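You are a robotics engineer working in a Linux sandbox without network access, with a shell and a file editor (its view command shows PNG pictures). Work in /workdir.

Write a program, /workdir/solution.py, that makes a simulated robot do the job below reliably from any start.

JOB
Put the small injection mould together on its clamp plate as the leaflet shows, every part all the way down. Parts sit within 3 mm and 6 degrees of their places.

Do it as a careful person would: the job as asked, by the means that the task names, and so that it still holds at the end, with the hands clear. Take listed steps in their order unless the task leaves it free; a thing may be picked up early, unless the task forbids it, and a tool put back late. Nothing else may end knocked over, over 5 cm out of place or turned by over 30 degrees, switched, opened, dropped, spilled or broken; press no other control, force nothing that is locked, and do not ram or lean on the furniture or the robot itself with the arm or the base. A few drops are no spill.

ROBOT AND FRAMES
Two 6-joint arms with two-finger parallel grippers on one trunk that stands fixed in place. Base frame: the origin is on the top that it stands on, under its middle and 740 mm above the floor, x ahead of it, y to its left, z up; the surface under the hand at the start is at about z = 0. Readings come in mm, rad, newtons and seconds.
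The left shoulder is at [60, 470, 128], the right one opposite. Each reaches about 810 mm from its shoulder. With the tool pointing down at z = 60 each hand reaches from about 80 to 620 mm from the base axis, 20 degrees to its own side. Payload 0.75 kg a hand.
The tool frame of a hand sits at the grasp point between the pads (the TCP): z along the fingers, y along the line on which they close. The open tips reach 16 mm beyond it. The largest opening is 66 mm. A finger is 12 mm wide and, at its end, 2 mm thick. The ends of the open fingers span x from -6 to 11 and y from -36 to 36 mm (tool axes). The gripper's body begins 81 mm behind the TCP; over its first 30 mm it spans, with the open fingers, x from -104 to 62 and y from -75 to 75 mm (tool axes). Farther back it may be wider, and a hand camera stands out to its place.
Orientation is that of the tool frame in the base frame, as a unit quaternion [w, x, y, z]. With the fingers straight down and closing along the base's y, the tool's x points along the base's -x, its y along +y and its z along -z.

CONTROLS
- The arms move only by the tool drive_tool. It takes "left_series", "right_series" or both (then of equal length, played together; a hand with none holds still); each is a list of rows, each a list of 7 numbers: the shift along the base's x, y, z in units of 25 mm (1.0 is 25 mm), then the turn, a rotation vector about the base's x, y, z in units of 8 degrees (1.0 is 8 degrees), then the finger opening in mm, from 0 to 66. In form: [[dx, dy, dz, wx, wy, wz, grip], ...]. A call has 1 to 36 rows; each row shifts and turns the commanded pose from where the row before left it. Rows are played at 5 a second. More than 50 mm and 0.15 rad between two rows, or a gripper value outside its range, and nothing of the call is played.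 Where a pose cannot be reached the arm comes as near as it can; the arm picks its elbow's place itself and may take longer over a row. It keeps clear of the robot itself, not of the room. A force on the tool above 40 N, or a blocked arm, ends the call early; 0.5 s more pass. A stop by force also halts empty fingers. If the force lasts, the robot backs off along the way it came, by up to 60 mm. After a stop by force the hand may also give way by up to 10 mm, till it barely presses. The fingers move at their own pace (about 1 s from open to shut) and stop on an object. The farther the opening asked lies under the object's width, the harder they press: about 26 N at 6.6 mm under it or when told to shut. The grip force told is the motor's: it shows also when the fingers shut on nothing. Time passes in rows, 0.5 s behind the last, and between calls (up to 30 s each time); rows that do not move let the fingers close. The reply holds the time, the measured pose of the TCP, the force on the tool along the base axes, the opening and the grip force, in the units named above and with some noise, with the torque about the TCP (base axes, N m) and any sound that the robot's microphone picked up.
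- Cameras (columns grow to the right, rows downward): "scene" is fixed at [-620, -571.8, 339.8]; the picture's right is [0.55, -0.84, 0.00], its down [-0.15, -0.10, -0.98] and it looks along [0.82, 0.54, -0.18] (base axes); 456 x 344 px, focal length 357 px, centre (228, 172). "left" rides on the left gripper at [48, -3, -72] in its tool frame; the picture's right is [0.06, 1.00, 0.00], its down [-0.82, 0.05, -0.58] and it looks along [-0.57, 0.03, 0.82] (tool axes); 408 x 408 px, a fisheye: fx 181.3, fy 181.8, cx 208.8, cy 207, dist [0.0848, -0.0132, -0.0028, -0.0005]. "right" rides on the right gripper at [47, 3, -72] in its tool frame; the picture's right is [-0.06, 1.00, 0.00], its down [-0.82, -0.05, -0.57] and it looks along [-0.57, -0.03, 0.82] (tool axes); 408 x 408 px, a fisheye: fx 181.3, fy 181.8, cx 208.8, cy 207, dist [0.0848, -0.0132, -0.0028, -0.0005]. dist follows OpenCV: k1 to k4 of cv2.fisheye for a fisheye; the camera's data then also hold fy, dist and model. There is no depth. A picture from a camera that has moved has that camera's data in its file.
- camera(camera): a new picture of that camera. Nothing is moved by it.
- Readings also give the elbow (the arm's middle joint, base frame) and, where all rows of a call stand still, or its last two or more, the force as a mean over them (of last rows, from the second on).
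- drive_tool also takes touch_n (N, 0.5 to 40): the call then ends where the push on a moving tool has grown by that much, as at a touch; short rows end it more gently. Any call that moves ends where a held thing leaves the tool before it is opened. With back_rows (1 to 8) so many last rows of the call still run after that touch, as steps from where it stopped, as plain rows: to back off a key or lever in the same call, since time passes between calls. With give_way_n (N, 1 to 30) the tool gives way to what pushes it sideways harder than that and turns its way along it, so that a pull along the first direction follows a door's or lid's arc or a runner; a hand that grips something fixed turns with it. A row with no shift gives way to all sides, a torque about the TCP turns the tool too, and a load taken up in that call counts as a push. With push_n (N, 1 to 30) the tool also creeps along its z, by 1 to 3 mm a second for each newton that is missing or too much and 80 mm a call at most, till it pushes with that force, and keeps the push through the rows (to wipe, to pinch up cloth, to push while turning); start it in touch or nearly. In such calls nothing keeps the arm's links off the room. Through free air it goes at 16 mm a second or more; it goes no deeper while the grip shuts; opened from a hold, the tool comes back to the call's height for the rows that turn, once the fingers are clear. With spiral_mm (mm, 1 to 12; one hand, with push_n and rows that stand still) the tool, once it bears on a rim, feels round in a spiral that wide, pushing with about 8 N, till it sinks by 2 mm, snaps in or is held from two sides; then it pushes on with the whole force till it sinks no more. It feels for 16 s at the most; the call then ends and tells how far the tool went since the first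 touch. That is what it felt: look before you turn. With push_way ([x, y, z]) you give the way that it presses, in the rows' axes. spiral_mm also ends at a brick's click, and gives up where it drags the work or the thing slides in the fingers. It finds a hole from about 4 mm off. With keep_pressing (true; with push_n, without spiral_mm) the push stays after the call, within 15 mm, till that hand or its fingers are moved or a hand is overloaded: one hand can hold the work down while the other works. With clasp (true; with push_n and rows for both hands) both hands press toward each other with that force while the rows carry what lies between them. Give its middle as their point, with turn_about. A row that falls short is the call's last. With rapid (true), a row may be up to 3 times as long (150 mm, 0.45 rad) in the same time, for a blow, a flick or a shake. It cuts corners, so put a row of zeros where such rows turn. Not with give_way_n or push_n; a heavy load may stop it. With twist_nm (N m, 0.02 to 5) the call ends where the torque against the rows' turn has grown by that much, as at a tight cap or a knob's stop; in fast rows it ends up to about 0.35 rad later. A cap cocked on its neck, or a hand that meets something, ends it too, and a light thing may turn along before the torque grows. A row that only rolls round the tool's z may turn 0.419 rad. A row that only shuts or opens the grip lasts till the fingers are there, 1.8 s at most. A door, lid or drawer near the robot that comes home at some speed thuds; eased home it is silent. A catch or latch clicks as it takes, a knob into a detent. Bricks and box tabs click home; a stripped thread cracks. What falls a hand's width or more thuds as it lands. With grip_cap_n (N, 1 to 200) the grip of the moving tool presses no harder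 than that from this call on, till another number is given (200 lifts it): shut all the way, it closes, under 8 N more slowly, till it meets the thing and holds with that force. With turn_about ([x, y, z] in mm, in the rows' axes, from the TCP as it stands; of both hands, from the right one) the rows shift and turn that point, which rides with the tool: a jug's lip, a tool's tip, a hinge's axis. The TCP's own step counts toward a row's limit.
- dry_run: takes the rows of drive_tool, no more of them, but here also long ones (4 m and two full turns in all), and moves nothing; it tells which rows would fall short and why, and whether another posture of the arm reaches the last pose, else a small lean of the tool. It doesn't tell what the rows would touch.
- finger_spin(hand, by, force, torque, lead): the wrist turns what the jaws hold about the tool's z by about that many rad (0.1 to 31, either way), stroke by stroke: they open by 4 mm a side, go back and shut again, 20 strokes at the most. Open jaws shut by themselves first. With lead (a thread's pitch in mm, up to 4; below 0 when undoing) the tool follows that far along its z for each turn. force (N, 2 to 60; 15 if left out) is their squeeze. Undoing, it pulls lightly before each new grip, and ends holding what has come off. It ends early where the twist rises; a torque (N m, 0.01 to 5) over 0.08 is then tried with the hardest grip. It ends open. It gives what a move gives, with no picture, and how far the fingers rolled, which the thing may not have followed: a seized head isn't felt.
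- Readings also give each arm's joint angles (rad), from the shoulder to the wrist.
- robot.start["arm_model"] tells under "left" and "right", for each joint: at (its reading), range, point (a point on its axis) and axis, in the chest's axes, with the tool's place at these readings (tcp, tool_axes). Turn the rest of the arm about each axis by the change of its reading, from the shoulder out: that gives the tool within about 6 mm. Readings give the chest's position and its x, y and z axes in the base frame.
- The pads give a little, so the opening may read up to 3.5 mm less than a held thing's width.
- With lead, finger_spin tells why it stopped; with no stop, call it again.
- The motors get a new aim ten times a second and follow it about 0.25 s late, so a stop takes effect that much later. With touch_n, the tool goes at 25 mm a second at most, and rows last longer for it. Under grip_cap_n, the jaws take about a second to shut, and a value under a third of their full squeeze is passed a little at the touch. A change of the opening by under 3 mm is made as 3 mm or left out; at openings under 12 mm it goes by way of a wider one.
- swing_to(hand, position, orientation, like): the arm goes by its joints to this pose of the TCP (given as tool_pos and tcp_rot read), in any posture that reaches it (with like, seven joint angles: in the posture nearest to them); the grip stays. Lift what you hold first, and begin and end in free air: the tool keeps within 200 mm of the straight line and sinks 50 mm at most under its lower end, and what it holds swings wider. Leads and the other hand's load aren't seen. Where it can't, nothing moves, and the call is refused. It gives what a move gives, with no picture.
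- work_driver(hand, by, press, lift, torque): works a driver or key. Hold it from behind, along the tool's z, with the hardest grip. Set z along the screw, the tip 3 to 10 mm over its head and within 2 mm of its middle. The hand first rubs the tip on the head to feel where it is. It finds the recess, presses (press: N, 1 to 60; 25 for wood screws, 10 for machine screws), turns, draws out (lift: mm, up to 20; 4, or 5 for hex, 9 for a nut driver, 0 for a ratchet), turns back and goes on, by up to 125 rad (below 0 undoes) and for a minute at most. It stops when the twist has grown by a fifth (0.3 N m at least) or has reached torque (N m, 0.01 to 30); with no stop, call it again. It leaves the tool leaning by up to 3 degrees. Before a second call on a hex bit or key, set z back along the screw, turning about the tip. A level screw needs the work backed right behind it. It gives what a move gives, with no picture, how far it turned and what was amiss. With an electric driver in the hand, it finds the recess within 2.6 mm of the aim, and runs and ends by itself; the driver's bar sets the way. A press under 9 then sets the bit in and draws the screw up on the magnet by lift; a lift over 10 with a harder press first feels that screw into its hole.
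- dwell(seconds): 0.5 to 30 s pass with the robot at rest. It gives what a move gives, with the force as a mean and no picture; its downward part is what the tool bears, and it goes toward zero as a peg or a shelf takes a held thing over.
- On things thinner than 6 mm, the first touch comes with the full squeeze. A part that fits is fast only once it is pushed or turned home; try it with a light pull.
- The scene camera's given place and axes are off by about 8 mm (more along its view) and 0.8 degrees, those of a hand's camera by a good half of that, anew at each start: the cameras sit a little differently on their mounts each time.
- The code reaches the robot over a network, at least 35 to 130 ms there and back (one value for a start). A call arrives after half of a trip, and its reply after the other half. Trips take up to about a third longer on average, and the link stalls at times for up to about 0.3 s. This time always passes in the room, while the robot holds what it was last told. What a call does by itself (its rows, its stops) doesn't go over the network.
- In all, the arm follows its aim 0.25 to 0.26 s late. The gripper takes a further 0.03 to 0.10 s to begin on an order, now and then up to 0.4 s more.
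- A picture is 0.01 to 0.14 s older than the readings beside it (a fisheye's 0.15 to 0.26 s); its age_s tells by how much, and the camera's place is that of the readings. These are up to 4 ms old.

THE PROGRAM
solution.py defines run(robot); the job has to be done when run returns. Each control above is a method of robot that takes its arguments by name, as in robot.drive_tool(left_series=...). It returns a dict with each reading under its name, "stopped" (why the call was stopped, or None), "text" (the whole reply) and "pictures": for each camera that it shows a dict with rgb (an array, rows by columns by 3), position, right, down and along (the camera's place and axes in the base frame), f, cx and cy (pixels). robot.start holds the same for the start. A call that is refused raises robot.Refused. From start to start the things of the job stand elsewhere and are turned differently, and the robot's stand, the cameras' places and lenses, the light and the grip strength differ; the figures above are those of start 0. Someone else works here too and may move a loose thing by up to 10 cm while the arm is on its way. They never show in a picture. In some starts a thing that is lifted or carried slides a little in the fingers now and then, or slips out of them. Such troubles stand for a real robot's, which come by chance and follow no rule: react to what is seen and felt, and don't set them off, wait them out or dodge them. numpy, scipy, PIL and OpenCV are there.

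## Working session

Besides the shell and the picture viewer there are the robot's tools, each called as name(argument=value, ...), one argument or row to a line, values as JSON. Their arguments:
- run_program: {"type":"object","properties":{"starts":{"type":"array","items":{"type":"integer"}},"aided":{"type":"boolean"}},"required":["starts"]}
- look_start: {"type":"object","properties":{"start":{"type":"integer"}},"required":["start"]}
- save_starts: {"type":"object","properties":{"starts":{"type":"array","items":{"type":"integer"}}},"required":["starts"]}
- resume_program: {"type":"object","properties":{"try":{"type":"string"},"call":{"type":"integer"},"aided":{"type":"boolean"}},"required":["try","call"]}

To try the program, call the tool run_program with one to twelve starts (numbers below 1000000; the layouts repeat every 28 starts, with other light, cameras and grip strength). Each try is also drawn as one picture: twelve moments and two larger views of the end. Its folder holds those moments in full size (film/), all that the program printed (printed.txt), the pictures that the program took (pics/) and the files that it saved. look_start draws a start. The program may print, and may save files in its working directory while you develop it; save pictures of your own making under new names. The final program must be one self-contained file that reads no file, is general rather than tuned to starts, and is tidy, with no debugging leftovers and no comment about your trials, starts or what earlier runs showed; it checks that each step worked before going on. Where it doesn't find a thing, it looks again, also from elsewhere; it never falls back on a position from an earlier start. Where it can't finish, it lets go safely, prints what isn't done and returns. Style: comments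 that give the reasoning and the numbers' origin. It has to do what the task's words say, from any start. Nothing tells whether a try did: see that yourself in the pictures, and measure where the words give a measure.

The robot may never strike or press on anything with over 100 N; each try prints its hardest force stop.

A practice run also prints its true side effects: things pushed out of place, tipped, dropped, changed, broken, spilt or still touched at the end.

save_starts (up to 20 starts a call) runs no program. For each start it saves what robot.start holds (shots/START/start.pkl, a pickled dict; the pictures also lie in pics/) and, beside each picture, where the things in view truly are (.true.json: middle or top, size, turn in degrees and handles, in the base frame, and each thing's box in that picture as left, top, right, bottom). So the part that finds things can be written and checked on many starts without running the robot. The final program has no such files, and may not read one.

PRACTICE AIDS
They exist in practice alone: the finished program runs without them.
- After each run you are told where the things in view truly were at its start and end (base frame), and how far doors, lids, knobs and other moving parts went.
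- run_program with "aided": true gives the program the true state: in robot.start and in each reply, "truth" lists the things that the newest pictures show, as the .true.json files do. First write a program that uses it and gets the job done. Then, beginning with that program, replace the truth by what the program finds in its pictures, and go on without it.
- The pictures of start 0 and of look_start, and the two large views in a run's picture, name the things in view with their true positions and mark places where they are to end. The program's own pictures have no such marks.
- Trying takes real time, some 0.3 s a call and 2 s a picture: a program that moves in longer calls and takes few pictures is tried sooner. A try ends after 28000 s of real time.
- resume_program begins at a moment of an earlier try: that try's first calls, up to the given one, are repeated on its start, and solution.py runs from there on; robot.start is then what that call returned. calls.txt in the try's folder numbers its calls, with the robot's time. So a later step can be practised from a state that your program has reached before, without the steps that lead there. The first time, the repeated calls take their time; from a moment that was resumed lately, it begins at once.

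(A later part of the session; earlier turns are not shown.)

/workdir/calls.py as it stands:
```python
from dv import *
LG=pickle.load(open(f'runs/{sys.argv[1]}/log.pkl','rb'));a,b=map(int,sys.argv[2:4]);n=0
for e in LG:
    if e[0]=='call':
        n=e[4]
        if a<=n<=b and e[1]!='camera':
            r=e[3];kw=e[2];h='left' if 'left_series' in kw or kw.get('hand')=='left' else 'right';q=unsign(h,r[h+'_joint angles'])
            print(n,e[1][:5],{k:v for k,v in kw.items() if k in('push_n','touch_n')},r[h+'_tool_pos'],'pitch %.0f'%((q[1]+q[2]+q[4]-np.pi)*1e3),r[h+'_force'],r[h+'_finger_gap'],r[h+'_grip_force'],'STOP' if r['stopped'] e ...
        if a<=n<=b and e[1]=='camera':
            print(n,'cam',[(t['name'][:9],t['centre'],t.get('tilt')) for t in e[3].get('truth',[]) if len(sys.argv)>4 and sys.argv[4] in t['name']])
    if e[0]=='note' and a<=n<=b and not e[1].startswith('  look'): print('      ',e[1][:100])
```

```bash
cd /workdir && grep -h "has slipped" runs/0[23][0-9]_*/notes.txt | sort | uniq -c; grep -l "bush has slipped" runs/*/notes.txt; python3 calls.py 038_start2025 286 300 | cut -c1-200; grep -n "FAILED" -A40 runs/038_start2025/notes.txt | cut -c1-150 | head -70; cat src/p4_world.py
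```

```text
      9 FAILED the cavity plate has slipped from the fingers
     15 FAILED the core insert has slipped from the fingers
      7 FAILED the core plate has slipped from the fingers
     10 FAILED the ejector pin plate has slipped from the fingers
      3 FAILED the locating ring has slipped from the fingers
      3 FAILED the return spring has slipped from the fingers
     14 FAILED the spacer block has slipped from the fingers
      9 FAILED the sprue bush has slipped from the fingers
runs/025_start100/notes.txt
runs/028_start200/notes.txt
runs/028_start208/notes.txt
runs/028_start210/notes.txt
runs/028_start212/notes.txt
runs/038_start2025/notes.txt
286 cam []
287 drive {} [32.6, -252.2, 99.1] pitch -14 [0.1, 0.8, 3.1] 41.9 0.1 
288 cam []
289 drive {} [32.1, -249.4, 71.5] pitch -39 [-0.2, 0.0, 3.4] 41.9 0.0 
290 drive {} [32.5, -250.6, 61.1] pitch -37 [-1.1, -0.4, 4.1] 41.9 0.0 
291 drive {'touch_n': 20} [33.3, -252.4, 54.0] pitch -6 [0.3, -1.1, 1.7] 41.9 0.1 
       pick off [-0.28  0.49  0.82 -0.11  0.08  0.06]
292 drive {} [33.2, -252.9, 53.3] pitch -2 [-0.4, -2.0, 2.3] 25.0 30.0 
293 drive {} [31.8, -252.3, 164.3] pitch -4 [0.4, 0.4, 0.2] 0.0 22.0 STOP
       ODD 293 stopped in row 12 (right hand): the held thing left the tool; the commanded pose is now the 
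294 swing {} [31.8, -252.3, 164.3] pitch -4 [0.6, -0.8, -1.6] 0.0 22.0 
       FAILED the sprue bush has slipped from the fingers
295 drive {} [31.4, -252.4, 164.4] pitch -4 [-0.3, -1.1, -1.5] 66.0 0.1 
296 drive {} [35.3, -205.8, 169.9] pitch -14 [0.3, -4.8, -2.4] 66.0 0.1 
297 cam []
           candidate -1 [ -22.85 -264.33    0.  ] 0.00 0.82 0.86 0.66727847 50 1.00 3.66
298 drive {} [-9.7, -271.6, 149.1] pitch -12 [-0.7, 3.6, 2.5] 66.0 0.1 
299 drive {} [-7.9, -272.3, 69.2] pitch -16 [-0.4, 0.0, 3.0] 66.0 0.1 
300 cam []
10:FAILED the ejector pin plate is not where it was
11-  look 23 l clpl:0.82/1.6 copl:0.99/1.0 ejpl:0.87/1.1 spbl:0.66/0.8 spbl:0.66/0.8
12-cost 0.72 [np.float64(0.7), inf]
13-PLAN ejector pin plate 0.00 left  pitch 0.00 at [122.55 258.84  -0.01] posture -1 to None clamp [169.35 -44.67]
14-  look 25 l copl:0.94/1.1 ejpl:0.95/1.1 spbl:0.67/2.0
15-  look 27 l ejpl:0.97/0.8 spbl?:0.38/1.1
16-pick off [ 0.13  0.13  0.09 -0.1   0.18  0.02]
17-  look 33 l ejpl:0.86/0.2 copl:0.91/0.9 spbl:0.72/1.8
18-    held [ 9.35  0.04 21.16] [-0.05 -0.08 -0.11] gap 51.80
19-vantage 0.63 [12.87  0.47]
20-  look 35 l ejpl:0.89/0.1 clpl:0.92/1.6
21-    held [ 9.34  0.05 21.14] [-0.05 -0.07 -0.1 ] gap 51.80
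22-  look 38 l ejpl:0.87/0.0
23-    held [ 9.34  0.05 21.13] [-0.05 -0.07 -0.11] gap 51.80
24-  look 40 l ejpl:0.87/0.2 clpl:0.64/1.7
25-    held [ 9.34  0.04 21.08] [-0.05 -0.06 -0.13] gap 51.80
26-miss 0.21 height 4.25
27-engaged True -5.67
28-lowered False 1.21
29-pressed 1.21
30-  look 50 l clpl:0.94/0.9 ejpl:0.81/1.5
31-verify [-0.03  0.29 -0.21  0.05 -0.11 -0.04] 0.81
32-cost 0.04 [np.float64(5.4), np.float64(0.0), np.float64(9.9), np.float64(0.0)]
33-PLAN return spring 38.00 right  pitch 0.00 at [  48.56 -171.75   15.89] posture -1 to None clamp [168.27 -43.87]
34-  look 53 r clpl:0.87/2.7 capl:0.97/1.9 pabl:0.99/1.4 spbu:0.82/0.9 coin:0.99/1.1 coin:0.99/0.4 resp:0.83/1.7 resp:0.99/0.6
35-  look 55 r pabl:0.99/1.1 spbu:0.73/0.5 coin:0.88/1.0 coin:0.92/0.7 resp:0.59/1.4 resp:0.58/0.8
36-pick off [-1.63  0.85  0.97 -0.08  0.3   0.13]
37-  look 61 r resp?:0.71/5.4 clpl:0.82/2.0 capl:0.96/1.2 pabl:0.99/3.4 spbu:0.76/1.2 coin:0.99/1.2 coin:0.95/0.7 resp:0.99/0.6
38-    held [ 4.53  0.   33.71] [0. 0. 0.] gap 13.80
39-  look 63 r resp:0.64/1.9 clpl:0.83/1.6 capl:0.96/0.5 pabl:0.99/2.3 spbu:0.76/0.9 coin:0.99/1.4 coin:0.99/0.5 resp:0.99/0.4
40-    held [ 1.83 -0.   34.44] [0.06 3.98 0.  ] gap 13.80
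41-vantage 0.91 [-0.02 -0.13]
42-  look 65 r resp:0.61/1.6 clpl:0.91/1.0
43-    held [ 2.48 -0.1  33.93] [ 0.03  3.39 -0.  ] gap 13.80
44-  look 67 r resp:0.59/1.2 clpl:0.90/1.0
45-    held [ 2.69 -0.17 33.76] [ 0.01  3.   -0.  ] gap 13.80
46-  look 69 r resp:0.65/0.9 clpl:0.84/0.8
47-    held [ 2.81 -0.21 33.59] [-0.01  2.7  -0.  ] gap 13.80
48-miss 0.15 height 7.07
49-engaged True -8.68
50-lowered False 1.65
--
210:FAILED the sprue bush has slipped from the fingers
211-    candidate -1 [ -22.85 -264.33    0.  ] 0.00 0.82 0.86 0.66727847 50 1.00 3.66
212-  look 297 r clpl:0.88/0.9 pabl:0.99/0.9 lori:0.84/1.0 spbu:0.44/1.4
213-  look 300 r pabl:0.99/1.4 spbu?:0.20/1.6
214-    candidate -1 [ -22.99 -263.6     0.  ] 0.00 0.52 0.68 0.53901833 47 1.00 1.27
215-    candidate -1 [ -19.93 -261.85    0.  ] 0.00 0.54 0.72 0.5317616 50 1.00 1.25
216-  look 303 r clpl:0.81/1.1 pabl:0.69/1.1 lori:0.99/0.4 spbu?:0.44/0.4
217-    candidate -1 [  39.76 -254.45   11.98] -95.36 0.54 0.54 0.47040454 39 1.00 0.34
218-    candidate -1 [ -22.99 -263.6     0.  ] 0.00 0.99 1.00 0.49610555 40 1.00 1.03
219-    candidate -1 [ -19.61 -266.53    0.  ] 0.00 0.99 1.00 0.49730736 40 1.00 1.03
220-    candidate -1 [107.95 -17.63  16.  ] 0.00 0.69 0.70 0.48000604 44 0.92 0.40
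221-  look 305 r clpl:0.71/1.2 pabl:0.89/0.8 lori:0.77/0.8 spbu:0.69/0.4
222-  look 308 r pabl:0.85/1.3 spbu?:0.32/0.2
223-  look 311 r clpl:0.88/0.9 pabl:0.99/1.5 spbu?:0.46/1.0
224-    candidate -1 [160.34 -48.98  96.64] 109.75 0.75 0.52 0.111943625 42 1.00 1.19
225-    candidate -1 [ -20.91 -266.08    0.  ] 0.00 0.73 0.82 0.2057639 49 1.00 1.26
226-    candidate -1 [  -5.32 -265.88    0.  ] 0.00 0.91 0.88 0.21049005 48 1.00 1.34
227-    candidate -1 [  24.06 -267.51   26.  ] 0.00 0.64 0.62 0.22806649 47 1.00 0.47
228-  look 313 r clpl:0.96/0.9 pabl:0.93/0.9 lori:0.89/1.0 spbu?:0.64/0.5
229-  look 315 r clpl:0.98/1.3 pabl:0.82/0.6 spbu?:0.19/0.8
230-    candidate -1 [  39.57 -254.52   11.99] -95.40 0.63 0.69 0.39581925 42 1.00 1.14
231-    candidate -1 [369.83  73.39   0.  ] 0.00 0.64 0.59 0.2493604 46 1.00 0.24
232-    candidate -1 [111.91  26.41  16.  ] 0.00 0.54 0.52 0.57246274 27 0.95 0.22
233-    candidate -1 [215.07 -89.25  16.  ] 0.00 0.68 0.73 0.5182281 26 0.60 0.30
234-  look 318 l clpl:0.87/1.6 pabl:0.53/0.8 spbu?:0.68/0.3
235-  look 320 l clpl:0.92/0.7 spbu?:0.34/0.1
236-    candidate -1 [160.28 -49.15  80.65] 109.74 0.75 0.50 0.05115938 38 1.00 1.35
237-    candidate -1 [160.29 -49.15  88.65] 109.74 0.83 0.55 0.062058628 40 1.00 0.79

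# ---------------------------------------------------------------------------------------------
# What is known: one Kalman filter over the poses of all things and the errors of both arms
# ---------------------------------------------------------------------------------------------

ON_TABLE = spread(0.0, 0.15, 0.001, 0.0)  # how exactly a thing lies flat on what bears it
ANYWHERE = spread(40.0, 0.0, 0.0, 0.5)
ASKEW = spread(0.0, 3.0, 0.08, 0.0)  # what has fallen may lean on something


class Body:
    """A pose in the frame of a parent: a body, a hand, or the table if there is none."""

    def __init__(self, world, shape, local=None, parent=None, covariance=np.zeros((6, 6))):
        self.world, self.shape, self.slot = world, shape, world.enrol(self, 6)
        self.put(local, parent, covariance)
        self.lost, self.fallen, self.missed, self.support = local is None, False, False, 0.0

    def put(self, local, parent, covariance):
        self.local, self.parent, self.lost = local, parent, False
        self.world.covariance[self.slot] = self.world.covariance[:, self.slot] = 0
        self.loosen(covariance)

    def drop(self, near):
        """Note that the body has fallen, and is to be sought near this pose."""
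        self.shape = self.shape.part
        self.put(flat(*near[:2, 3], 0), None, ON_TABLE)
        self.lost = self.fallen = True

    def loosen(self, covariance):
        self.world.covariance[self.slot, self.slot] += covariance

    def known(self):
        return self.local is not None and (not isinstance(self.parent, Body) or self.parent.known())

    def pose(self):
        return self.parent.pose() @ self.local if self.parent else self.local

    def motion(self):
        """How the body moves, as a twist in the base frame, with each of the filter's states."""
        m = self.parent.motion() if self.parent else np.zeros((6, len(self.world.covariance)))
        m[:, self.slot] = adjoint(self.pose())
        return m

    def correct(self, change):
        if self.local is not None:
            self.local = self.local @ from_twist(change)


class Hand:
    """Where a hand truly is. Each joint is off its reading by a fixed angle and by a small
    one that changes with posture and load, which add up to the 2 to 6 degrees that are given
    for the fingertips. The camera sits about 5 mm and half a degree off its nominal mount."""
    FIXED, VARYING = np.array([1.3, 1.2, 1.2, 2.5, 2.5, 2.5]) * DEG, 0.005

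    def __init__(self, world, name, q, camera):
        self.world, self.name, self.q = world, name, q
        self.slot, self.errors, self.q_seen = world.enrol(self, 12), np.zeros(12), q
        world.covariance[self.slot, self.slot] = np.diag(np.r_[self.FIXED, [self.VARYING] * 6] ** 2)
        self.nominal_mount = inverse(forward(name, q)[0]) @ camera
        self.camera = Body(world, None, self.nominal_mount, self, spread(3.5, 5.5, 0.008, 0.008))
        self.fingers = Body(world, None, np.eye(4), self)
        self.table = self.picture = None

    def load(self):
        return next((b for b in self.world.bodies if b.parent is self), None)

    def offset(self):
        return self.errors[:6] + self.errors[6:]

    def pose(self, q=None):
        return forward(self.name, (self.q if q is None else q) + self.offset())[0]

    def joints_for(self, tool):
        """The readings at which the tool truly has this pose; None beyond reach."""
        q = backward(self.name, tool)
        return None if q is None else q - self.offset()

    def motion(self):
        m = np.zeros((6, len(self.world.covariance)))
        m[:, self.slot] = np.tile(forward(self.name, self.q + self.offset())[1], 2)
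        return m

    def correct(self, change):
        self.errors += change

    def loosen(self):
        slot = slice(self.slot.start, self.slot.start + 6)
        self.world.covariance[slot, slot] += np.diag(self.FIXED / 2) ** 2

    def forget(self, kept):
        """Let the varying errors fade: kept is their correlation with what they were."""
        slot = slice(self.slot.start + 6, self.slot.stop)
        self.errors[6:] *= kept
        self.world.covariance[slot] *= kept
        self.world.covariance[:, slot] *= kept
        self.world.covariance[slot, slot] += np.eye(6) * self.VARYING ** 2 * (1 - kept ** 2)


class World:
    """The filter's states are a twist for each body and the joints' errors of each hand.
    A fit counts if over half of its edges show (its support) and it lies within 4.5 standard
    deviations of what was expected (its surprise), as 99.7 % of true ones do in six dimensions."""

    def __init__(self):
        self.covariance, self.members = np.zeros((0, 0)), []
        self.mould, self.block = Body(self, Mould()), Body(self, BLOCK)
        loose = [Body(self, shape)
                 for shape in (CORE, CAVITY, EJECTOR, RING, SPACER, SPACER, INSERT, INSERT)]
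        pocketed = [Body(self, shape, place, self.block, spread(0.6, 0.2, 0.02, 0.01))
                    for shape, places in POCKETS.items() for place in places]
        self.bodies = [self.mould, self.block] + loose + pocketed

    def enrol(self, member, size):
        start = len(self.covariance)
        self.covariance = np.pad(self.covariance, (0, size))
        self.members.append(member)
        return slice(start, start + size)

    def relative(self, hand, body):
        """The body's pose in the camera's frame, and how its twist follows the states."""
        t = body.pose()
        return (inverse(hand.camera.pose()) @ t,
                adjoint(inverse(t)) @ (body.motion() - hand.camera.motion()))

    def doubt(self, hand, body, axes=2):
        """By how many mm the body may be off its expected place in the camera's frame."""
        rows = self.relative(hand, body)[1][:axes]
        return np.sqrt(np.trace(rows @ self.covariance @ rows.T))

    def update(self, hand, body, fit):
        """An iterated Kalman update with a fitted pose. That is trusted to 0.1 mm at best, and
        less where edges are missing, since the rest may then be the wrong ones."""
        floor = spread(0.1, 0.15, 0.0012, 0.001) * (1 + 8 * ramp(fit.support, 0.9, 0.4)) ** 2
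        if body.shape in (SPRING, INSERT):
            # The smallest parts show where their top is, but their tilt only to a few degrees.
            top = adjoint(shift(z=body.shape.height))
            floor += top @ spread(0, 0, 4 * DEG, 0) @ top.T
        soften = np.linalg.inv(np.eye(6) + fit.info @ floor)
        info, pull, total = soften @ fit.info, soften @ fit.pull, np.zeros(len(self.covariance))
        for _ in range(3):
            expected, rows = self.relative(hand, body)
            cross = self.covariance @ rows.T
            gain = cross @ np.linalg.inv(np.eye(6) + info @ rows @ cross)
            astray = to_twist(inverse(expected) @ fit.pose) + rows @ total
            change = gain @ (info @ astray + pull) - total
            for member in self.members:
                member.correct(change[member.slot])
            total += change
        self.covariance -= gain @ info @ cross.T
        self.covariance = (self.covariance + self.covariance.T) / 2
        body.lost, body.support = False, fit.support

    def fit(self, hand, picture, body, slack=0.0, guess=None, reach=None):
        """Fit a body's edges, from its expected pose or a guess; slack widens the prior.
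        The fit's surprise is its distance from the expected pose in standard deviations."""
        expected, rows = self.relative(hand, body)
        covariance = rows @ self.covariance @ rows.T + spread(0.3, 0.3, 0.004, 0.004)
        if reach is None:
            doubt = np.sqrt(np.trace(covariance[:3, :3])) * picture.focal[0] / norm(expected[:3, 3])
            reach = min(14, 2.5 + 1.5 * doubt)
        reaches = [r for r in (14, 10, 7, 5, 3.5) if r < reach] + [2.5, 2.0]
        fit = Fit(picture, body.shape, expected if guess is None else guess, expected,
                  4 * covariance + slack, self.in_front(hand, body), [reach] + reaches)
        astray = to_twist(inverse(expected) @ fit.pose)
        if body.shape.round:
            astray[5] = 0
        fit.surprise = np.sqrt(astray @ np.linalg.solve(covariance, astray))
        return fit

    def fit_widely(self, hand, picture, body, tries, slack=0.0, guess=None):
        """The best supported of many fits that begin at poses drawn from what is to be expected.
        A guess from the colour search fixes the bearing and the yaw, but not distance and tilt."""
        expected, rows = self.relative(hand, body)
        doubt = rows @ self.covariance @ rows.T + slack
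        if guess is None:
            best, guess = self.fit(hand, picture, body, slack), expected
        else:
            best, ray = self.fit(hand, picture, body, slack, guess, 4), inverse(guess)[:3, 3]
            info = np.diag([0, 0, 0, 0, 0, 1 / 0.02 ** 2])
            info[:3, :3] = (np.eye(3) - np.outer(ray, ray) / (ray @ ray)) / 1.5 ** 2
            doubt = np.linalg.solve(np.eye(6) + doubt @ info, doubt)
        if best.seen < 12 and not np.any(slack):
            return best
        # The direction of the greatest doubt is stepped through evenly, the others are drawn.
        draws = np.random.default_rng(0).normal(size=(tries, 6))
        draws[:, -1] = sorted(np.linspace(-1, 1, tries) * tries ** 0.2, key=abs)
        variances, axes = np.linalg.eigh(doubt)
        for x in draws * np.sqrt(np.abs(variances)) @ axes.T:
            if best.support > 0.92:
                break
            fit = self.fit(hand, picture, body, slack, guess @ from_twist(1.3 * x), 4)
            best = max(best, fit, key=lambda f: f.support * f.seen ** 0.25)
        return best

    def in_front(self, hand, body):
        """What may hide a body: each shape, the camera in its frame, and a margin."""
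        camera, others = hand.camera.pose(), []

        def cone(b):
            ray = apply(b.pose(), Z * b.shape.height / 2) - camera[:3, 3]
            size = np.hypot(b.shape.radius, b.shape.height / 2)
            return ray / norm(ray), np.arcsin(min(1, size / norm(ray)))

        for b in self.bodies if body in self.bodies else ():
            if b is not body and b.known() and not b.lost:
                (ray, angle), (other_ray, other_angle) = cone(body), cone(b)
                if ray @ other_ray > np.cos(angle + other_angle):
                    margin = 0.4 if b is body.parent else 1.0
                    others.append((b.shape, inverse(b.pose()) @ camera, margin))
        return others

    def share_from(self, hand, q, body):
        """How much of a body's outline the hand's camera would see from these joints."""
        kept, hand.q = hand.q, q
        hand.picture.mask_fingers(hand.camera.local, hand.gap)
        place, others = self.relative(hand, body)[0], self.in_front(hand, body)
        hand.q = kept
        return in_view(hand.picture, body.shape, place, others)[4]

    def see(self, hand, data, gap):
        """Take in a picture. Returns the bodies that it confirms."""
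        picture = hand.picture = Picture(data)
        q = backward(hand.name, camera_pose(data) @ inverse(hand.nominal_mount))
        hand.q = q + np.rint((hand.q - q) / (2 * np.pi)) * 2 * np.pi
        # The arm sags alike at any angle of the waist, and nearly so at any of the last joint.
        hand.forget(np.exp(-norm((hand.q - hand.q_seen) * (0.5, 1.5, 1.5, 1, 1, 0.3)) ** 2 - 0.005))
        hand.q_seen = hand.q
        if not hand.load() and gap > OPEN - 2:
            self.see_fingers(hand, picture, gap)
        picture.mask_fingers(hand.camera.local, gap)
        if hand.table is None:
            hand.table = picture.table_colour(hand.camera.pose())
        picture.classify(hand.table)
        seen = []
        # The big things come first: they settle where the camera is, so that small ones, which
        # have twins, are not mistaken for each other.
        for body in sorted(self.bodies, key=lambda b: (b.parent is not hand, -b.shape.radius)):
            if body.fallen and body.lost:
                continue
            if body.known() and self.doubt(hand, body) > 8 > body.shape.radius - 30:
                continue
            if body.known() and self.follow(hand, picture, body):
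                seen.append(body)
            elif body.lost and body.parent is None and self.discover(hand, picture, body, seen):
                seen.append(body)
        fallen = [body for body in self.bodies if body.fallen and body.lost]
        return seen + [body for body in fallen if self.recover(hand, picture, body)]

    def see_fingers(self, hand, picture, gap):
        """Settle how the camera sits on the hand. That doesn't change, so one clear view does."""
        if hand.fingers.shape is None:
            hand.fingers.shape = Fingers(gap)
            fit = max((self.fit(hand, picture, hand.fingers, guess=guess, reach=3.5)
                       for guess in hand.fingers.shape.guesses(picture, hand.nominal_mount)),
                      key=lambda f: f.support)
            if fit.support > 0.84:
                self.update(hand, hand.fingers, fit)
            else:
                hand.fingers.shape = None

    def follow(self, hand, picture, body):
        """Confirm a body where it is expected; if it should show well but doesn't, it is lost."""
        if isinstance(body.parent, Hand) and body.parent is not hand:
            return False
        ray = body.pose()[:3, 3] - hand.camera.pose()[:3, 3]
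        if body.parent is not hand and -ray[2] < STEEP * norm(ray):
            return False
        fit = self.fit_widely(hand, picture, body, 6 if self.doubt(hand, body, 3) < 4 else 40)
        if fit.seen < (16 if fit.share > 0.25 else 70):
            return False
        # An empty pocket has some of the edges of the part that belongs in it, but not its colour.
        if isinstance(body.parent, Body) and overlap(picture, body.shape, fit.pose) < 0.35:
            return False
        if fit.support > 0.8 and 4.5 < fit.surprise < 9:
            # This is the thing all right, so it was nudged or the arm sags more than thought.
            body.loosen(spread(1.0, 0.3, 0.003, 0.015))
            hand.forget(0.5)
            fit = self.fit(hand, picture, body, guess=fit.pose, reach=2.5)
        if fit.support > 0.5 and fit.surprise < (6 if fit.support > 0.8 else 4.5):
            self.update(hand, body, fit)
            return True
        if fit.share > 0.6 and body.parent is None:
            body.lost = True
        return False

    def discover(self, hand, picture, body, seen):
        """Search the picture for a thing that stands on the table, not yet seen or moved."""
        camera = hand.camera.pose()
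        taken = [b for b in self.bodies
                 if b.known() and body not in (b, b.parent) and b.parent is not hand
                 and (b in seen or b.shape.part is body.shape and not b.lost)]
        if body is self.mould:
            # The mould is known by any of its plates. Those on top have no table round them.
            places = [place @ shift(*-at)
                      for plate, at in body.shape.parts[::-1] if plate.radius > 50
                      for score, place in search(picture, camera, plate, at[2])
                      if score > (0.15 if at[2] else 0.5)]
        else:
            places = [place for score, place in search(picture, camera, body.shape) if score > 0.5]
        for place in places:
            if any(norm(place[:2, 3] - b.pose()[:2, 3]) < (20 if b in seen else 35) for b in taken):
                continue
            before, other_way = body.local, place @ flat(0, 0, np.pi)
            if before is not None and abs(wrap(yaw_of(place) - yaw_of(before))) > np.pi / 2:
                place = other_way
            elif before is None and body is self.block:
                # The springs tell the block's two ends apart.
                springs = picture.patch("blue", inverse(place) @ camera, 38)[:, :2]
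                springs = springs[(np.abs(springs) < (62, 16)).all(1)]
                if len(springs) < 10:
                    continue
                place = place if springs[:, 0].mean() < 0 else other_way
            guess = inverse(camera) @ place
            if before is not None and norm(place[:2, 3] - before[:2, 3]) < 50:
                fit = self.fit_widely(hand, picture, body, 16, guess=guess)
                if fit.support > 0.55 and fit.surprise < 4.5:
                    self.update(hand, body, fit)
                    return True
            body.put(place, None, ON_TABLE + ANYWHERE)
            fit = self.fit_widely(hand, picture, body, 16, guess=guess)
            if fit.support > 0.85 and fit.surprise > 4.5 and body.shape.radius > 50:
                # A plate that fits this well does lie flat: it is the hand that was misjudged.
                hand.loosen()
                fit = self.fit(hand, picture, body, guess=fit.pose, reach=2.5)
            if fit.support > 0.55 and fit.share > 0.6 and fit.surprise < 4.5:
                self.update(hand, body, fit)
                return True
            body.put(before, None, ON_TABLE + spread(2, 0, 0, 0.03))
            body.lost = True
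        return False

    def resting_places(self, picture, camera, body):
        """The shapes and poses that a fallen part may have: it may hang on its pins, stand in its
        pocket, or lie any way up on the table or on a plate."""
        part, mould = body.shape.part, self.mould
        things = [(s, mould.pose() @ shift(*at)) for s, at in mould.shape.parts]
        things += [(b.shape, b.pose()) for b in self.bodies[1:] if b.known() and not b.lost]
        tops = [(round(at[2, 3] + s.box[2]), s.box[:2], inverse(at)) for s, at in things if s.box]

        def floor_under(place):
            return max([z for z, size, into in tops if np.all(2 * abs(into @ place)[:2, 3] < size)],
                       default=0)

        due, x, seat, meets = STEPS[len(mould.shape.parts) - 1]
        heights = np.arange(seat, meets, 8) if due is part else ()
        places = [(part, mould.pose() @ shift(x, 0, z)) for z in heights]
        places += [(part, at @ pocket)
                   for s, at in things if s is BLOCK for pocket in POCKETS.get(part, ())]
        if abs(floor_under(body.local) - body.local[2, 3]) < 8:
            places.append((body.shape, body.local))
        for shape, floor in itertools.product(POSTURES[part], {0, *(top[0] for top in tops)}):
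            for score, place in search(picture, camera, shape, floor):
                if score > (0.1 if floor else 0.25) and floor_under(place) == floor:
                    if part.round and not shape.round:
                        place = by_silhouette(picture, camera, shape, place)
                    places.append((shape, place))
                    if shape is not part:
                        places.append((shape, place @ flat(0, 0, np.pi)))
        twins = [at for s, at in things if s.part is part]
        return [(shape, place) for shape, place in places
                if all(norm((place - at)[:3, 3]) >= 14 for at in twins)]

    def recover(self, hand, picture, body):
        """Search the picture for a part that has fallen. Of all the ways that it may lie, the one
        is taken that best explains both the edges and the colours."""
        camera, part, before, options = hand.camera.pose(), body.shape.part, body.local, []
        for shape, place in self.resting_places(picture, camera, body):
            body.shape = shape
            body.put(place, None, ASKEW + ANYWHERE)
            fit = self.fit_widely(hand, picture, body, 8, guess=inverse(camera) @ place)
            if fit.support > 0.5 and fit.share > 0.5 and fit.seen > 20 and fit.surprise < 4.5:
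                # The ejector plate's pins are a good part of its silhouette, but are not red.
                covered = overlap(picture, shape, fit.pose) * (1.4 if part is EJECTOR else 1)
                note("    candidate", (TIPPED.index(shape) if shape in TIPPED else -1), place[:3, 3], yaw_of(place) / DEG, fit.support, fit.matched, covered, fit.seen, fit.share, fit.surprise)
                quality = (fit.support + 2 * fit.matched + 2 * covered) / 5 - fit.surprise / 70
                # Both faces of a plate have one outline: that which explains more edges is meant.
                rank = quality + (0.15 * np.log(fit.seen) if part.radius > 50 else 0)
                if covered > 0.3:
                    options.append((rank, quality, shape, place, fit))
        _, quality, *best = max(options, key=lambda option: option[0], default=(0, 0))
        if quality < 0.66:
            body.drop(before)
            return False
        body.shape, place, fit = best
        body.put(place, None, ASKEW + ANYWHERE)
        self.update(hand, body, fit)
        return True
```

View /workdir/runs/038_start2025/film.png

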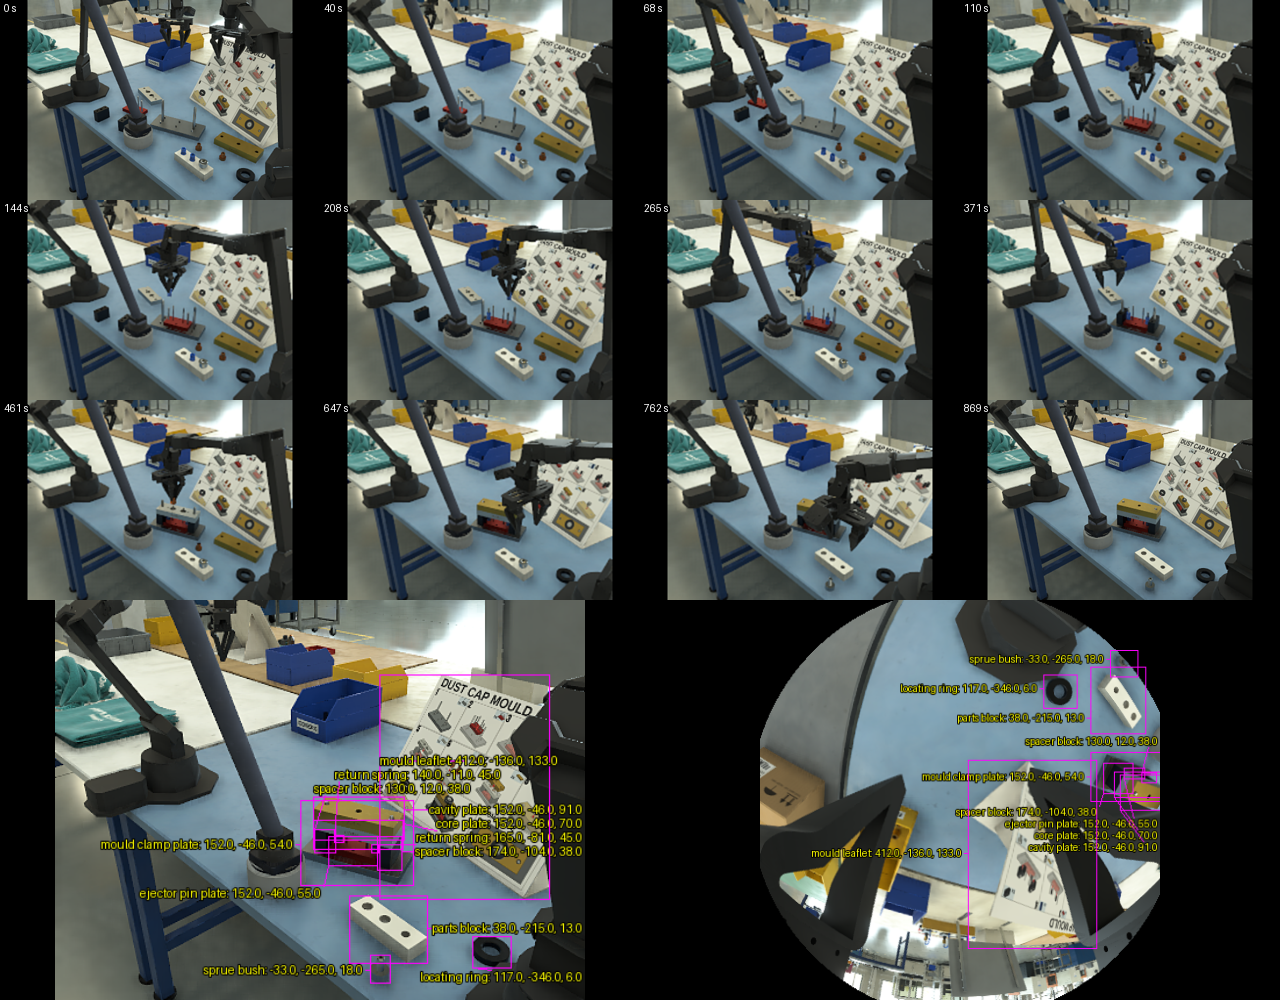

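```bash
cd /workdir && ls runs/038_start2025/pics | tail -42 | head -12; python3 - <<'E'
from PIL import Image
import glob
fs=sorted(glob.glob('runs/038_start2025/pics/*.png'))
print(len(fs))
E
cat ov.py; cat rs.sh; cat src/p3_vision.py; cat devtail.py 2>/dev/null || cat src/devtail.py
```

```text
360_right.json
360_right.png
362_right.json
362_right.png
366_left.json
366_left.png
368_left.json
368_left.png
370_left.json
370_left.png
372_left.json
372_left.png
100
"""ov.py run n1 n2 ... [-s scale] [-b l,t,r,b] [-n (no overlay)] : overlays of the logged state on the logged pictures"""
from dv import *
import os
a=sys.argv[1:];sc=2;box=(64,20,344,260);nc=3;plain='-n' in a
if plain: a.remove('-n')
for o in ('-s','-b','-c'):
    if o in a:
        i=a.index(o);v=a[i+1];del a[i:i+2]
        if o=='-s': sc=float(v)
        elif o=='-c': nc=int(v)
        else: box=tuple(map(int,v.split(',')))
SH={s.name:s for s in (CLAMP,EJECTOR,SPRING,SPACER,CORE,INSERT,CAVITY,BUSH,RING,BLOCK)}
ims=[]
for x in a:
    if '_' in x:
        LG=pickle.load(open(f'runs/{x}/log.pkl','rb'));C={e[4]:e for e in LG if e[0]=='call'};S={e[1]:e for e in LG if e[0]=='state'};continue
    n=int(x);_,_,h,cam,mount,gap,bodies,_,npart=S[n];M=SH['clamp plate']=Mould();M.parts+=[(s,np.array([x0,0,z0])) for s,x0,z0,_ in STEPS[:npart-1]]
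    pic=Picture(C[n][3]['pictures'][h]);pic.mask_fingers(mount,gap)
    im=(255*(pic.rgb[:,:,::-1]/255)**.75)
    if not plain: im[~pic.free]=im[~pic.free]*.85+(0,0,25)
    im=cv2.resize(im.astype(np.uint8),None,fx=sc,fy=sc,interpolation=cv2.INTER_CUBIC)
    for i,(name,T,lost,seen) in enumerate(bodies):
        if T is None or plain: continue
        f=Fit.__new__(Fit);f.pose=inverse(cam)@T
        oth=[(SH[o[0]],inverse(o[1])@cam,.4) for k,o in enumerate(bodies) if k!=i and o[1] is not None and not o[2]]
        for u in in_view(pic,SH[name],f.pose,oth)[1]: cv2.circle(im,tuple(((u+.5)*sc*16-8).round().astype(int)),11,(0,0,255) if lost else (0,255,0) if seen else (0,255,255),-1,cv2.LINE_AA,4)
    im=im[int(box[1]*sc):int(box[3]*sc),int(box[0]*sc):int(box[2]*sc)].copy()
    cv2.putText(im,x,(5,18),0,.6,(255,255,255),2);ims.append(im)
if os.path.exists('v/a.png'): os.remove('v/a.png')
mont(ims,min(nc,len(ims)))
#!/bin/bash
# rs.sh run call [nsteps]: build a solution.py that resumes from a snapshot
cd /workdir; ./mk.sh; cat >> solution.py <<F

def _run(robot):
    job = resumed(robot, '$1', $2)
    k = len(job.world.mould.shape.parts) - 1
    try:
        for step in STEPS[k:k + ${3:-11}]: job.fit_part(*step)
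    except Failed as f: print('Not done', f)
    for arm in list(job.busy): job.withdraw(arm)
F

# ---------------------------------------------------------------------------------------------
# Pictures
# ---------------------------------------------------------------------------------------------

STEEP = 0.69  # things are measured only within 46 degrees of straight down (its cosine)


def ramp(value, zero, one):
    return np.clip((value - zero) / (one - zero), 0, 1)


def camera_pose(data):
    u, _, v = np.linalg.svd(np.array([data["right"], data["down"], data["along"]]).T)
    return pose(u @ v, data["position"])


class Picture:
    """One picture of a hand's fisheye camera."""
    LENS = 208  # px from the centre to the rim of the lens's circle, less its blurred edge

    def __init__(self, data):
        self.rgb = data["rgb"].astype(np.float32)
        self.focal = np.array([data["f"], data["fy"]])
        self.centre = np.array([data["cx"], data["cy"]])
        self.distortion = np.r_[np.array(data["dist"])[::-1], 1]
        rows, columns = np.indices(self.rgb.shape[:2])
        self.lens = np.hypot(columns - self.centre[0], rows - self.centre[1]) < self.LENS
        self.lens[:3] = self.lens[-3:] = self.lens[:, :3] = self.lens[:, -3:] = False
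        self.free = self.lens
        self.colours = None

    def project(self, points):
        off_axis = np.hypot(points[..., 0], points[..., 1]) + 1e-9
        angle = np.arctan2(off_axis, points[..., 2])
        bent = angle * np.polyval(self.distortion, np.minimum(angle ** 2, 2.5))
        return points[..., :2] * (bent / off_axis)[..., None] * self.focal + self.centre

    def rays(self, pixels):
        m = (pixels - self.centre) / self.focal
        angle = bent = norm(m, axis=1) + 1e-9
        for _ in range(6):
            angle = bent / np.polyval(self.distortion, angle ** 2)
        return np.c_[m * (np.sin(angle) / bent)[:, None], np.cos(angle)]

    @staticmethod
    def at(image, pixels):
        """The image's values at these pixels; its border stands for all that lies outside."""
        k = np.clip(np.rint(pixels).astype(int), 0, np.array(image.shape[1::-1]) - 1)
        return image[k[..., 1], k[..., 0]]

    def mask_fingers(self, mount, gap):
        """Leave out what the fingers cover: all between their edges and the picture's rim."""
        cover = np.zeros(self.lens.shape, np.uint8)
        corners = [(-30, 7, -70), *FINGER_INNER[::-1], *FINGER_OUTER, (24, 22, -40), (24, 70, -40),
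                   (40, 70, -80), (20, 15, -90)]
        chain = np.vstack([np.linspace(a, b, 8) for a, b in zip(corners, corners[1:])])
        for side in -1, 1:
            pixels = self.project(apply(inverse(mount), on_finger(chain, gap, side)))
            cv2.fillPoly(cover, [np.rint(pixels).astype(np.int32)], 1)
        self.free = self.lens & (cv2.dilate(cover, np.ones((7, 7), np.uint8)) == 0)

    def classify(self, table):
        """How much each pixel looks like each colour, from 0 to 1. Colours are taken as log
        ratios to the table's, which cancels the camera's gain and cast. The bounds lie between
        the ratios that the parts' faces have in pictures, lit and in shade."""
        r, g, b = np.moveaxis(np.log(cv2.GaussianBlur(self.rgb, (0, 0), 0.8) + 8) - table, 2, 0)
        warm, green = r - b, g - (r + b) / 2
        neutral = ramp(warm, 0.15, 0.28) * ramp(warm, 0.85, 0.65)
        self.colours = {
            "table": ramp(np.abs(warm), 0.26, 0.14) * ramp(g, -0.95, -0.7),
            "grey": neutral * ramp(g, -1.35, -1.1),
            "white": neutral * ramp(g, -0.25, 0.0),
            "black": ramp(g, -0.65, -0.95) * ramp(np.abs(warm - 0.25), 0.5, 0.3),
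            "blue": ramp(warm, -0.2, -0.4),
            "red": ramp(warm, 0.7, 1.0) * ramp(green, -0.25, -0.4),
            "yellow": ramp(warm, 0.8, 1.1) * ramp(green, 0.05, 0.2),
            "copper": ramp(warm, 0.5, 0.75) * ramp(np.abs(green + 0.08), 0.3, 0.18)}

    def table_colour(self, camera):
        """The log colour of the table, which fills most of the ground between the arms."""
        ground = grid(range(40, 240, 5), range(-380, 380, 5), [0])
        pixels = self.project(apply(inverse(camera), ground))
        logs = np.log(self.at(self.rgb, pixels)[self.at(self.free, pixels)] + 8)
        bluish = logs[:, 2] - logs[:, 0]
        return np.median(logs[np.abs(bluish - np.percentile(bluish, 70)) < 0.06], axis=0)

    def patch(self, colour, camera, height):
        """The points at this height that show the colour, as far as they are seen from above."""
        pixels = np.argwhere((self.colours[colour] > 0.5) & self.free)[:, ::-1]
        rays = self.rays(pixels) @ camera[:3, :3].T
        rays = rays[rays[:, 2] < -STEEP]
        return camera[:3, 3] + rays * (height - camera[2, 3]) / rays[:, 2:]

    def find_edges(self, pixels, normals, reach):
        """The strongest edge within reach of each pixel, nearer ones preferred: how far along
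        the normal it lies, its strength, and whether the picture gets lighter across it."""
        steps = np.arange(-reach - 1, reach + 1.25, 0.5)
        profile = 0
        for aside in -1, 0, 1:
            middle = pixels + aside * normals[:, ::-1] * (-1, 1)
            m = (middle[:, None] + steps[:, None] * normals[:, None]).astype(np.float32)
            profile = profile + cv2.remap(self.rgb, m[..., 0], m[..., 1], cv2.INTER_CUBIC) / 3
        change, steps = profile[:, 2:] - profile[:, :-2], steps[1:-1]
        slope = norm(change, axis=2)
        peak = (slope[:, 1:-1] >= slope[:, 2:]) & (slope[:, 1:-1] > slope[:, :-2])
        score = (slope * np.exp(-0.85 * (steps / reach) ** 2))[:, 1:-1] * peak
        i, k = np.arange(len(pixels)), score.argmax(1) + 1
        before, top, after = slope[i, k - 1], slope[i, k], slope[i, k + 1]
        vertex = 0.25 * (before - after) / np.minimum(before - 2 * top + after, -1e-6)
        found = peak[i, k - 1]
        return (steps[k] + vertex) * found, top * found, np.sign(change[i, k].sum(1))


def search(picture, camera, shape, floor=0.0):
    """Where the shape may stand upright at that height: (score, pose), the best first.
    A place scores by the shape's colour inside its silhouette and the table's around it."""
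    length, width, height = shape.outline
    colour, eye = picture.colours[shape.colour], camera[:3, 3]
    if shape.round:
        a = np.arange(16) * np.pi / 8
        normals = np.c_[np.cos(a), np.sin(a)]
        border = normals * length / 2
        hollow = shape.part in (RING, BUSH)
        inner = np.vstack([border * k for k in ((0.65, 0.85) if hollow else (0.4, 0.75))])
    else:
        u, v = np.linspace(-0.42, 0.42, 7) * length, np.linspace(-0.38, 0.38, 5) * width
        border = np.array([(x, s * width / 2) for s in (-1, 1) for x in u]
                          + [(s * length / 2, y) for s in (-1, 1) for y in v])
        normals = np.repeat([(0, -1), (0, 1), (-1, 0), (1, 0)], (7, 7, 5, 5), axis=0)
        inner = grid(u, v)

    def score(places, margin):
        c, s = np.cos(places[:, 2:]), np.sin(places[:, 2:])

        def turned(p):
            return np.stack([c * p[:, 0] - s * p[:, 1], s * p[:, 0] + c * p[:, 1]], -1)

        def mean(image, xy, z):
            points = np.dstack([xy, floor + z + 0 * xy[..., 0]])
            pixels = picture.project(apply(inverse(camera), points))
            seen = picture.at(picture.free, pixels)
            # What can't be seen counts a little against a place.
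            return (picture.at(image, pixels) * seen).sum(1) / (seen.sum(1) + 0.3 * (~seen).sum(1))

        middle, out = places[:, None, :2], turned(normals)
        edge = middle + turned(border)
        # The silhouette runs along the foot of the sides that face the camera, else along the top.
        level = np.where(((eye[:2] - edge) * out).sum(2) > 0, shape.foot, height)
        inside = (mean(colour, middle + turned(inner), height)
                  + mean(colour, edge - margin * out, level)) / 2
        around = mean((picture.colours["table"] + 1 - colour) / 2, edge + (margin + 1) * out, level)
        return inside * around ** 2

    seeds = picture.patch(shape.colour, camera, floor + height)[:, :2]
    if shape is RING:
        seeds = np.vstack([seeds + (20, 0), seeds - (0, 20)])  # its middle is 20 mm off its wall
    cell = min(12, width / 4, length / 4)
    seeds = np.unique(np.rint(seeds / cell), axis=0) * cell
    seeds = seeds[on_table(seeds)]
    yaws = [0.0] if shape.round else np.arange(18) * 10 * DEG
    places = np.array([(x, y, yaw) for x, y in seeds for yaw in yaws]).reshape(-1, 3)
    if not len(places):
        return []
    scores = np.concatenate([score(p, 0.7 * cell)
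                             for p in np.array_split(places, len(places) // 2000 + 1)])
    moves = grid((0, -1, 1), (0, -1, 1), (0, -1, 1)[:len(yaws)])
    found = []
    while len(found) < 4 and scores.max() > 0.1:
        best = places[scores.argmax()]
        scores[norm(places[:, :2] - best[:2], axis=1) < 0.75 * min(length, width)] = 0
        for size in 0.7, 0.5, 0.35, 0.25, 0.15, 0.1:
            near = best + moves * size * (cell, cell, 10 * DEG)
            weights = np.exp(40 * score(near, max(2, size * cell)))
            best = weights @ near / weights.sum()
        found.append((score(best[None], 3)[0], flat(*best, floor)))
    return sorted(found, key=lambda f: -f[0])


def overlap(picture, shape, place):
    """How well the silhouette of a shape, at this place in the camera's frame, and the patch of
    its colour there cover each other: what they have in common over what either has."""
    eye = inverse(place)[:3, 3]
    outline = np.rint(picture.project(apply(place, shape.edges(eye, 3.0)[0]))).astype(np.int32)
    around = cv2.fillConvexPoly(np.zeros(picture.free.shape, np.uint8), cv2.convexHull(outline), 1)
    around = picture.free & (cv2.dilate(around, np.ones((11, 11), np.uint8)) > 0)
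    rays = picture.rays(np.argwhere(around)[:, ::-1]) @ place[:3, :3]
    inside = shape.hides(eye, eye + 999 * rays, 0)
    colour = picture.colours[shape.colour][around]
    return np.minimum(inside, colour).sum() / (np.maximum(inside, colour).sum() + 1)


def by_silhouette(picture, camera, shape, place):
    """A place from the search, turned and moved until the shape covers its colour best."""
    steps = grid(*[(0, -1, 1)] * 3) * (1, 1, 4 * DEG)
    for moves in grid([0], [0], np.arange(12) * 30 * DEG), 4 * steps, 2 * steps, steps:
        place = max((place @ flat(*move) for move in moves),
                    key=lambda there: overlap(picture, shape, inverse(camera) @ there))
    return place


def on_table(xy):
    """Within an arm's reach of the middle, and off the post and the arms' feet."""
    feet = norm(np.c_[xy[:, 0] - 60, np.abs(xy[:, 1]) - 470], axis=1)
    return ((xy[:, 0] > -220) & (xy[:, 0] < 480) & (np.abs(xy[:, 1]) < 560)
            & (norm(xy, axis=1) > 50) & (feet > 85))


def in_view(picture, shape, place, others):
    """The edge points that nothing hides of a shape at this place in the camera's frame: the
    points, their pixels and normals in the picture, whether they belong to the main body, and
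    which share they are of what would show with nothing in the way."""
    eye = inverse(place)[:3, 3]
    points, directions, main = shape.edges(eye, min(max(1.0, norm(eye) / 70), shape.radius / 4))
    ahead = apply(place, points)
    pixels = picture.project(ahead)
    along = picture.project(ahead + 0.1 * directions @ place[:3, :3].T) - pixels
    length = norm(along, axis=1) + 1e-9
    normals = along[:, ::-1] * (-1, 1) / length[:, None]
    # An edge that points at the camera has no usable direction.
    front = length > 0.025 * picture.focal[0] / norm(ahead, axis=1)
    if isinstance(shape, Fingers):
        keep = front & picture.at(picture.lens, pixels)
        return points[keep], pixels[keep], normals[keep], main[keep], keep.mean()
    front &= ~shape.hides(eye, points, -0.15)
    keep = front & picture.at(picture.free, pixels)
    for other, camera, grown in others:
        keep &= ~other.hides(camera[:3, 3], apply(camera, ahead), grown)
    share = (keep & main).sum() / max(1, (front & main).sum())
    points, pixels, normals, main = points[keep], pixels[keep], normals[keep], main[keep]
    # Blur merges edges that run within 3.5 px of each other: only a silhouette counts there.
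    apart = pixels[None] - pixels[:, None]
    across = np.abs((apart * normals[:, None]).sum(2))
    crowded = ((across > 0.2) & (across < 3.5) & (np.abs(normals @ normals.T) > 0.9)
               & ((apart ** 2).sum(2) - across ** 2 < 2.0) & (main[None] >= main[:, None]))
    beside = [shape.hides(eye, eye + 999 * picture.rays(pixels + s * normals) @ place[:3, :3], 0)
              for s in (-0.5, 0.5)]
    keep = ~crowded.any(1) | (beside[0] != beside[1])
    return points[keep], pixels[keep], normals[keep], main[keep], share


class Fit:
    """A shape's pose in the camera's frame, drawn onto the picture's edges from a first guess.

    info, pull: the Gauss-Newton terms of the edges alone, for a twist of the fitted pose.
    seen: how many edge points lie in view, share: which part of the outline that is.
    matched: the part of them that has an edge, support: the same for the main edges, in the
    direction of motion where it is least.
    """

    def __init__(self, picture, shape, guess, expected, covariance, others, reaches):
        self.pose, self.seen, self.share, self.matched, self.support = guess, 0, 0.0, 0.0, 0.0
        # Blur makes dark areas a fraction of a pixel smaller; that is the seventh unknown.
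        prior = np.zeros((7, 7))
        prior[:6, :6], prior[6, 6] = np.linalg.inv(covariance), 1 / 0.25 ** 2
        for reach in reaches:
            points, pixels, normals, main, self.share = in_view(picture, shape, self.pose, others)
            self.seen = len(points)
            if self.seen < 12:
                return
            offset, strength, lighter = picture.find_edges(pixels, normals, reach)
            ahead = apply(self.pose, points)
            moved = [picture.project(ahead + 0.01 * axis) for axis in self.pose[:3, :3].T]
            slide = np.stack([((m - pixels) * normals).sum(1) / 0.01 for m in moved], axis=1)
            rows = np.c_[slide, np.cross(points, slide), lighter]
            # Edges scatter by 0.3 px, and neighbours err alike: one in eight is independent.
            clear = ramp(strength, 4, 14) * np.where(main, 1, 0.5) / 8 / 0.3 ** 2
            astray, step = np.r_[to_twist(inverse(expected) @ self.pose), 0], np.zeros(7)
            for scale in reach / np.array([2, 3, 4, 4]):
                weight = clear / (1 + ((offset - rows @ step) / scale) ** 2) ** 2
                info, pull = rows.T @ (rows * weight[:, None]), rows.T @ (weight * offset)
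                step = np.linalg.solve(info + prior, pull - prior @ astray)
            self.pose = self.pose @ from_twist(step[:6])
        blur = info[:6, 6] / (info[6, 6] + prior[6, 6])
        self.info = info[:6, :6] - np.outer(blur, info[6, :6])
        self.pull = pull[:6] - blur * pull[6] - self.info @ step[:6]
        hit = (np.abs(offset - rows @ step) < 0.9) & (strength > 6)
        self.matched = hit.mean()
        planar = rows[:, [0, 1] if shape.round else [0, 1, 5]] * np.where(main, 1, 0.4)[:, None]
        whole = planar.T @ planar
        whole += 0.01 * np.diag(np.diag(whole) + 1e-6)
        self.support = np.linalg.eigvals(
            np.linalg.solve(whole, planar[hit].T @ planar[hit])).real.min()


# ---- development harness ----
import pickle, traceback, time
np.set_printoptions(precision=2, suppress=True, linewidth=200)
LOG = []
def note(*a):
    t = ' '.join(f'{x:.2f}' if isinstance(x, float) else str(x) for x in a)
    LOG.append(('note', t))
class Spy:
    def __init__(s, r): s.r = r; s.start = r.start; s.Refused = r.Refused; s.n = 0; LOG.append(('start', dict(r.start)))
    def __getattr__(s, k):
        def f(**kw):
            try: r = getattr(s.r, k)(**kw); s.n += 1
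            except s.r.Refused as e: note('REFUSED', s.n, k, e); raise
            LOG.append(('call', k, kw, dict(r), s.n))
            odd = [x for x in r['text'].split('\n') if not x.startswith(('time_s', 'left_', 'right_', 'chest', 'left joints allow', 'right joints allow', 'stops so far'))]
            if k != 'camera' and (odd or r['stopped']) and 'changed by as much as was asked' not in str(r['stopped']): note('ODD', s.n, r['stopped'], odd)
            return r
        return f
def _wrap(cls, name, fn):
    old = getattr(cls, name)
    def new(self, *a, **k):
        out = old(self, *a, **k); fn(self, out, *a, **k); return out
    setattr(cls, name, new)
FITS = {}
_wrap(World, 'fit_widely', lambda w, f, hand, pic, body, *a, **k: FITS.__setitem__(body, f))
def _look(arm, seen):
    w = arm.world; cam = arm.camera.pose()
    n = [e for e in LOG if e[0] == 'call'][-1][4]
    LOG.append(('state', n, arm.name, cam, arm.camera.local.copy(), arm.gap, [(b.shape.name, b.pose() @ getattr(b.shape, 'rest', np.eye(4)) if b.known() else None, b.lost, b in seen) for b in w.bodies], arm.errors.copy(), len(w.mould.shape.parts)))
    note('  look', n, arm.name[0], ' '.join(f"{b.shape.name[:2]+b.shape.name.split()[-1][:2]}{'' if b in seen else '?'}:{f.support:.2f}/{f.surprise:.1f}" for b, f in FITS.items() if f.seen >= (16 if f.share > .25 else 70) and b.shape is not None and b.shape.name != 'fingers'))
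    FITS.clear()
    for b in w.bodies:
        if b.parent is arm: note('    held', b.local[:3, 3], rotvec(b.local[:3, :3] @ b.held0[:3, :3].T) / DEG, 'gap', arm.gap)
_wrap(Arm, 'look', _look)
_wrap(Body, 'put', lambda b, o, local, *a: setattr(b, 'held0', local))
_wrap(Arm, 'move', lambda arm, o, path, *a, **k: LOG.append(('move', arm.name, np.array(path)[-1], arm.q.copy(), arm.aim.copy(), arm.lag.copy(), a)))
_wrap(Job, 'plan', lambda j, p, shape, seat: note('PLAN', shape.name, seat[0, 3], p[0].name, 'RELAY' if p[4] is not None else '', 'pitch', float(np.arccos(-p[2][2, 2]) / DEG), 'at', p[1].pose()[:3, 3], 'posture', TIPPED.index(p[1].shape) if p[1].shape in TIPPED else -1, 'to', p[4] if p[4] is None else (p[4][:3, 3], round(float(tilt_of(p[4]) / DEG))), 'clamp', j.world.mould.pose()[:2, 3]))
import io
globals().update({f'_T{i}': t for i, t in enumerate(TIPPED)})
def _names(): return {id(v): k for k, v in globals().items() if isinstance(v, (Shape, Tipped, type)) and getattr(v, '__module__', __name__) == Shape.__module__}
def snap(job, why):
    names = _names()
    class P(pickle.Pickler):
        def persistent_id(s, o):
            if id(o) in names: return names[id(o)]
            if isinstance(o, Spy): return '_robot'
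            if isinstance(o, Picture): return '_picture'
    f = io.BytesIO(); P(f, 4).dump(job)
    LOG.append(('snap', job.arms[0].robot.n, why, f.getvalue()))
def unsnap(data, robot, picture):
    class U(pickle.Unpickler):
        def persistent_load(s, k): return robot if k == '_robot' else picture if k == '_picture' else globals()[k]
    return U(io.BytesIO(data)).load()
def _before(cls, name):
    old = getattr(cls, name)
    def new(self, *a, **k): snap(self, name); return old(self, *a, **k)
    setattr(cls, name, new)
_before(Job, 'plan'); _before(Job, 'empty_hands')
def resumed(robot, runname, call):
    L = pickle.load(open(f'/workdir/runs/{runname}/log.pkl', 'rb'))
    e = [e for e in L if e[0] == 'snap' and e[1] == call][0]
    pic = [e[3]['pictures'] for e in L if e[0] == 'call' and e[1] == 'camera'][-1]
    job = unsnap(e[3], robot, Picture(list(pic.values())[0])); robot.n = call
    return job
_run = run
def run(robot):
    try: _run(Spy(robot))
    except Exception: note(traceback.format_exc()); print(traceback.format_exc()[-600:])
    finally:
        pickle.dump(LOG, open('log.pkl', 'wb'))
        open('notes.txt', 'w').write('\n'.join(e[1] for e in LOG if e[0] == 'note') + '\n')
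```

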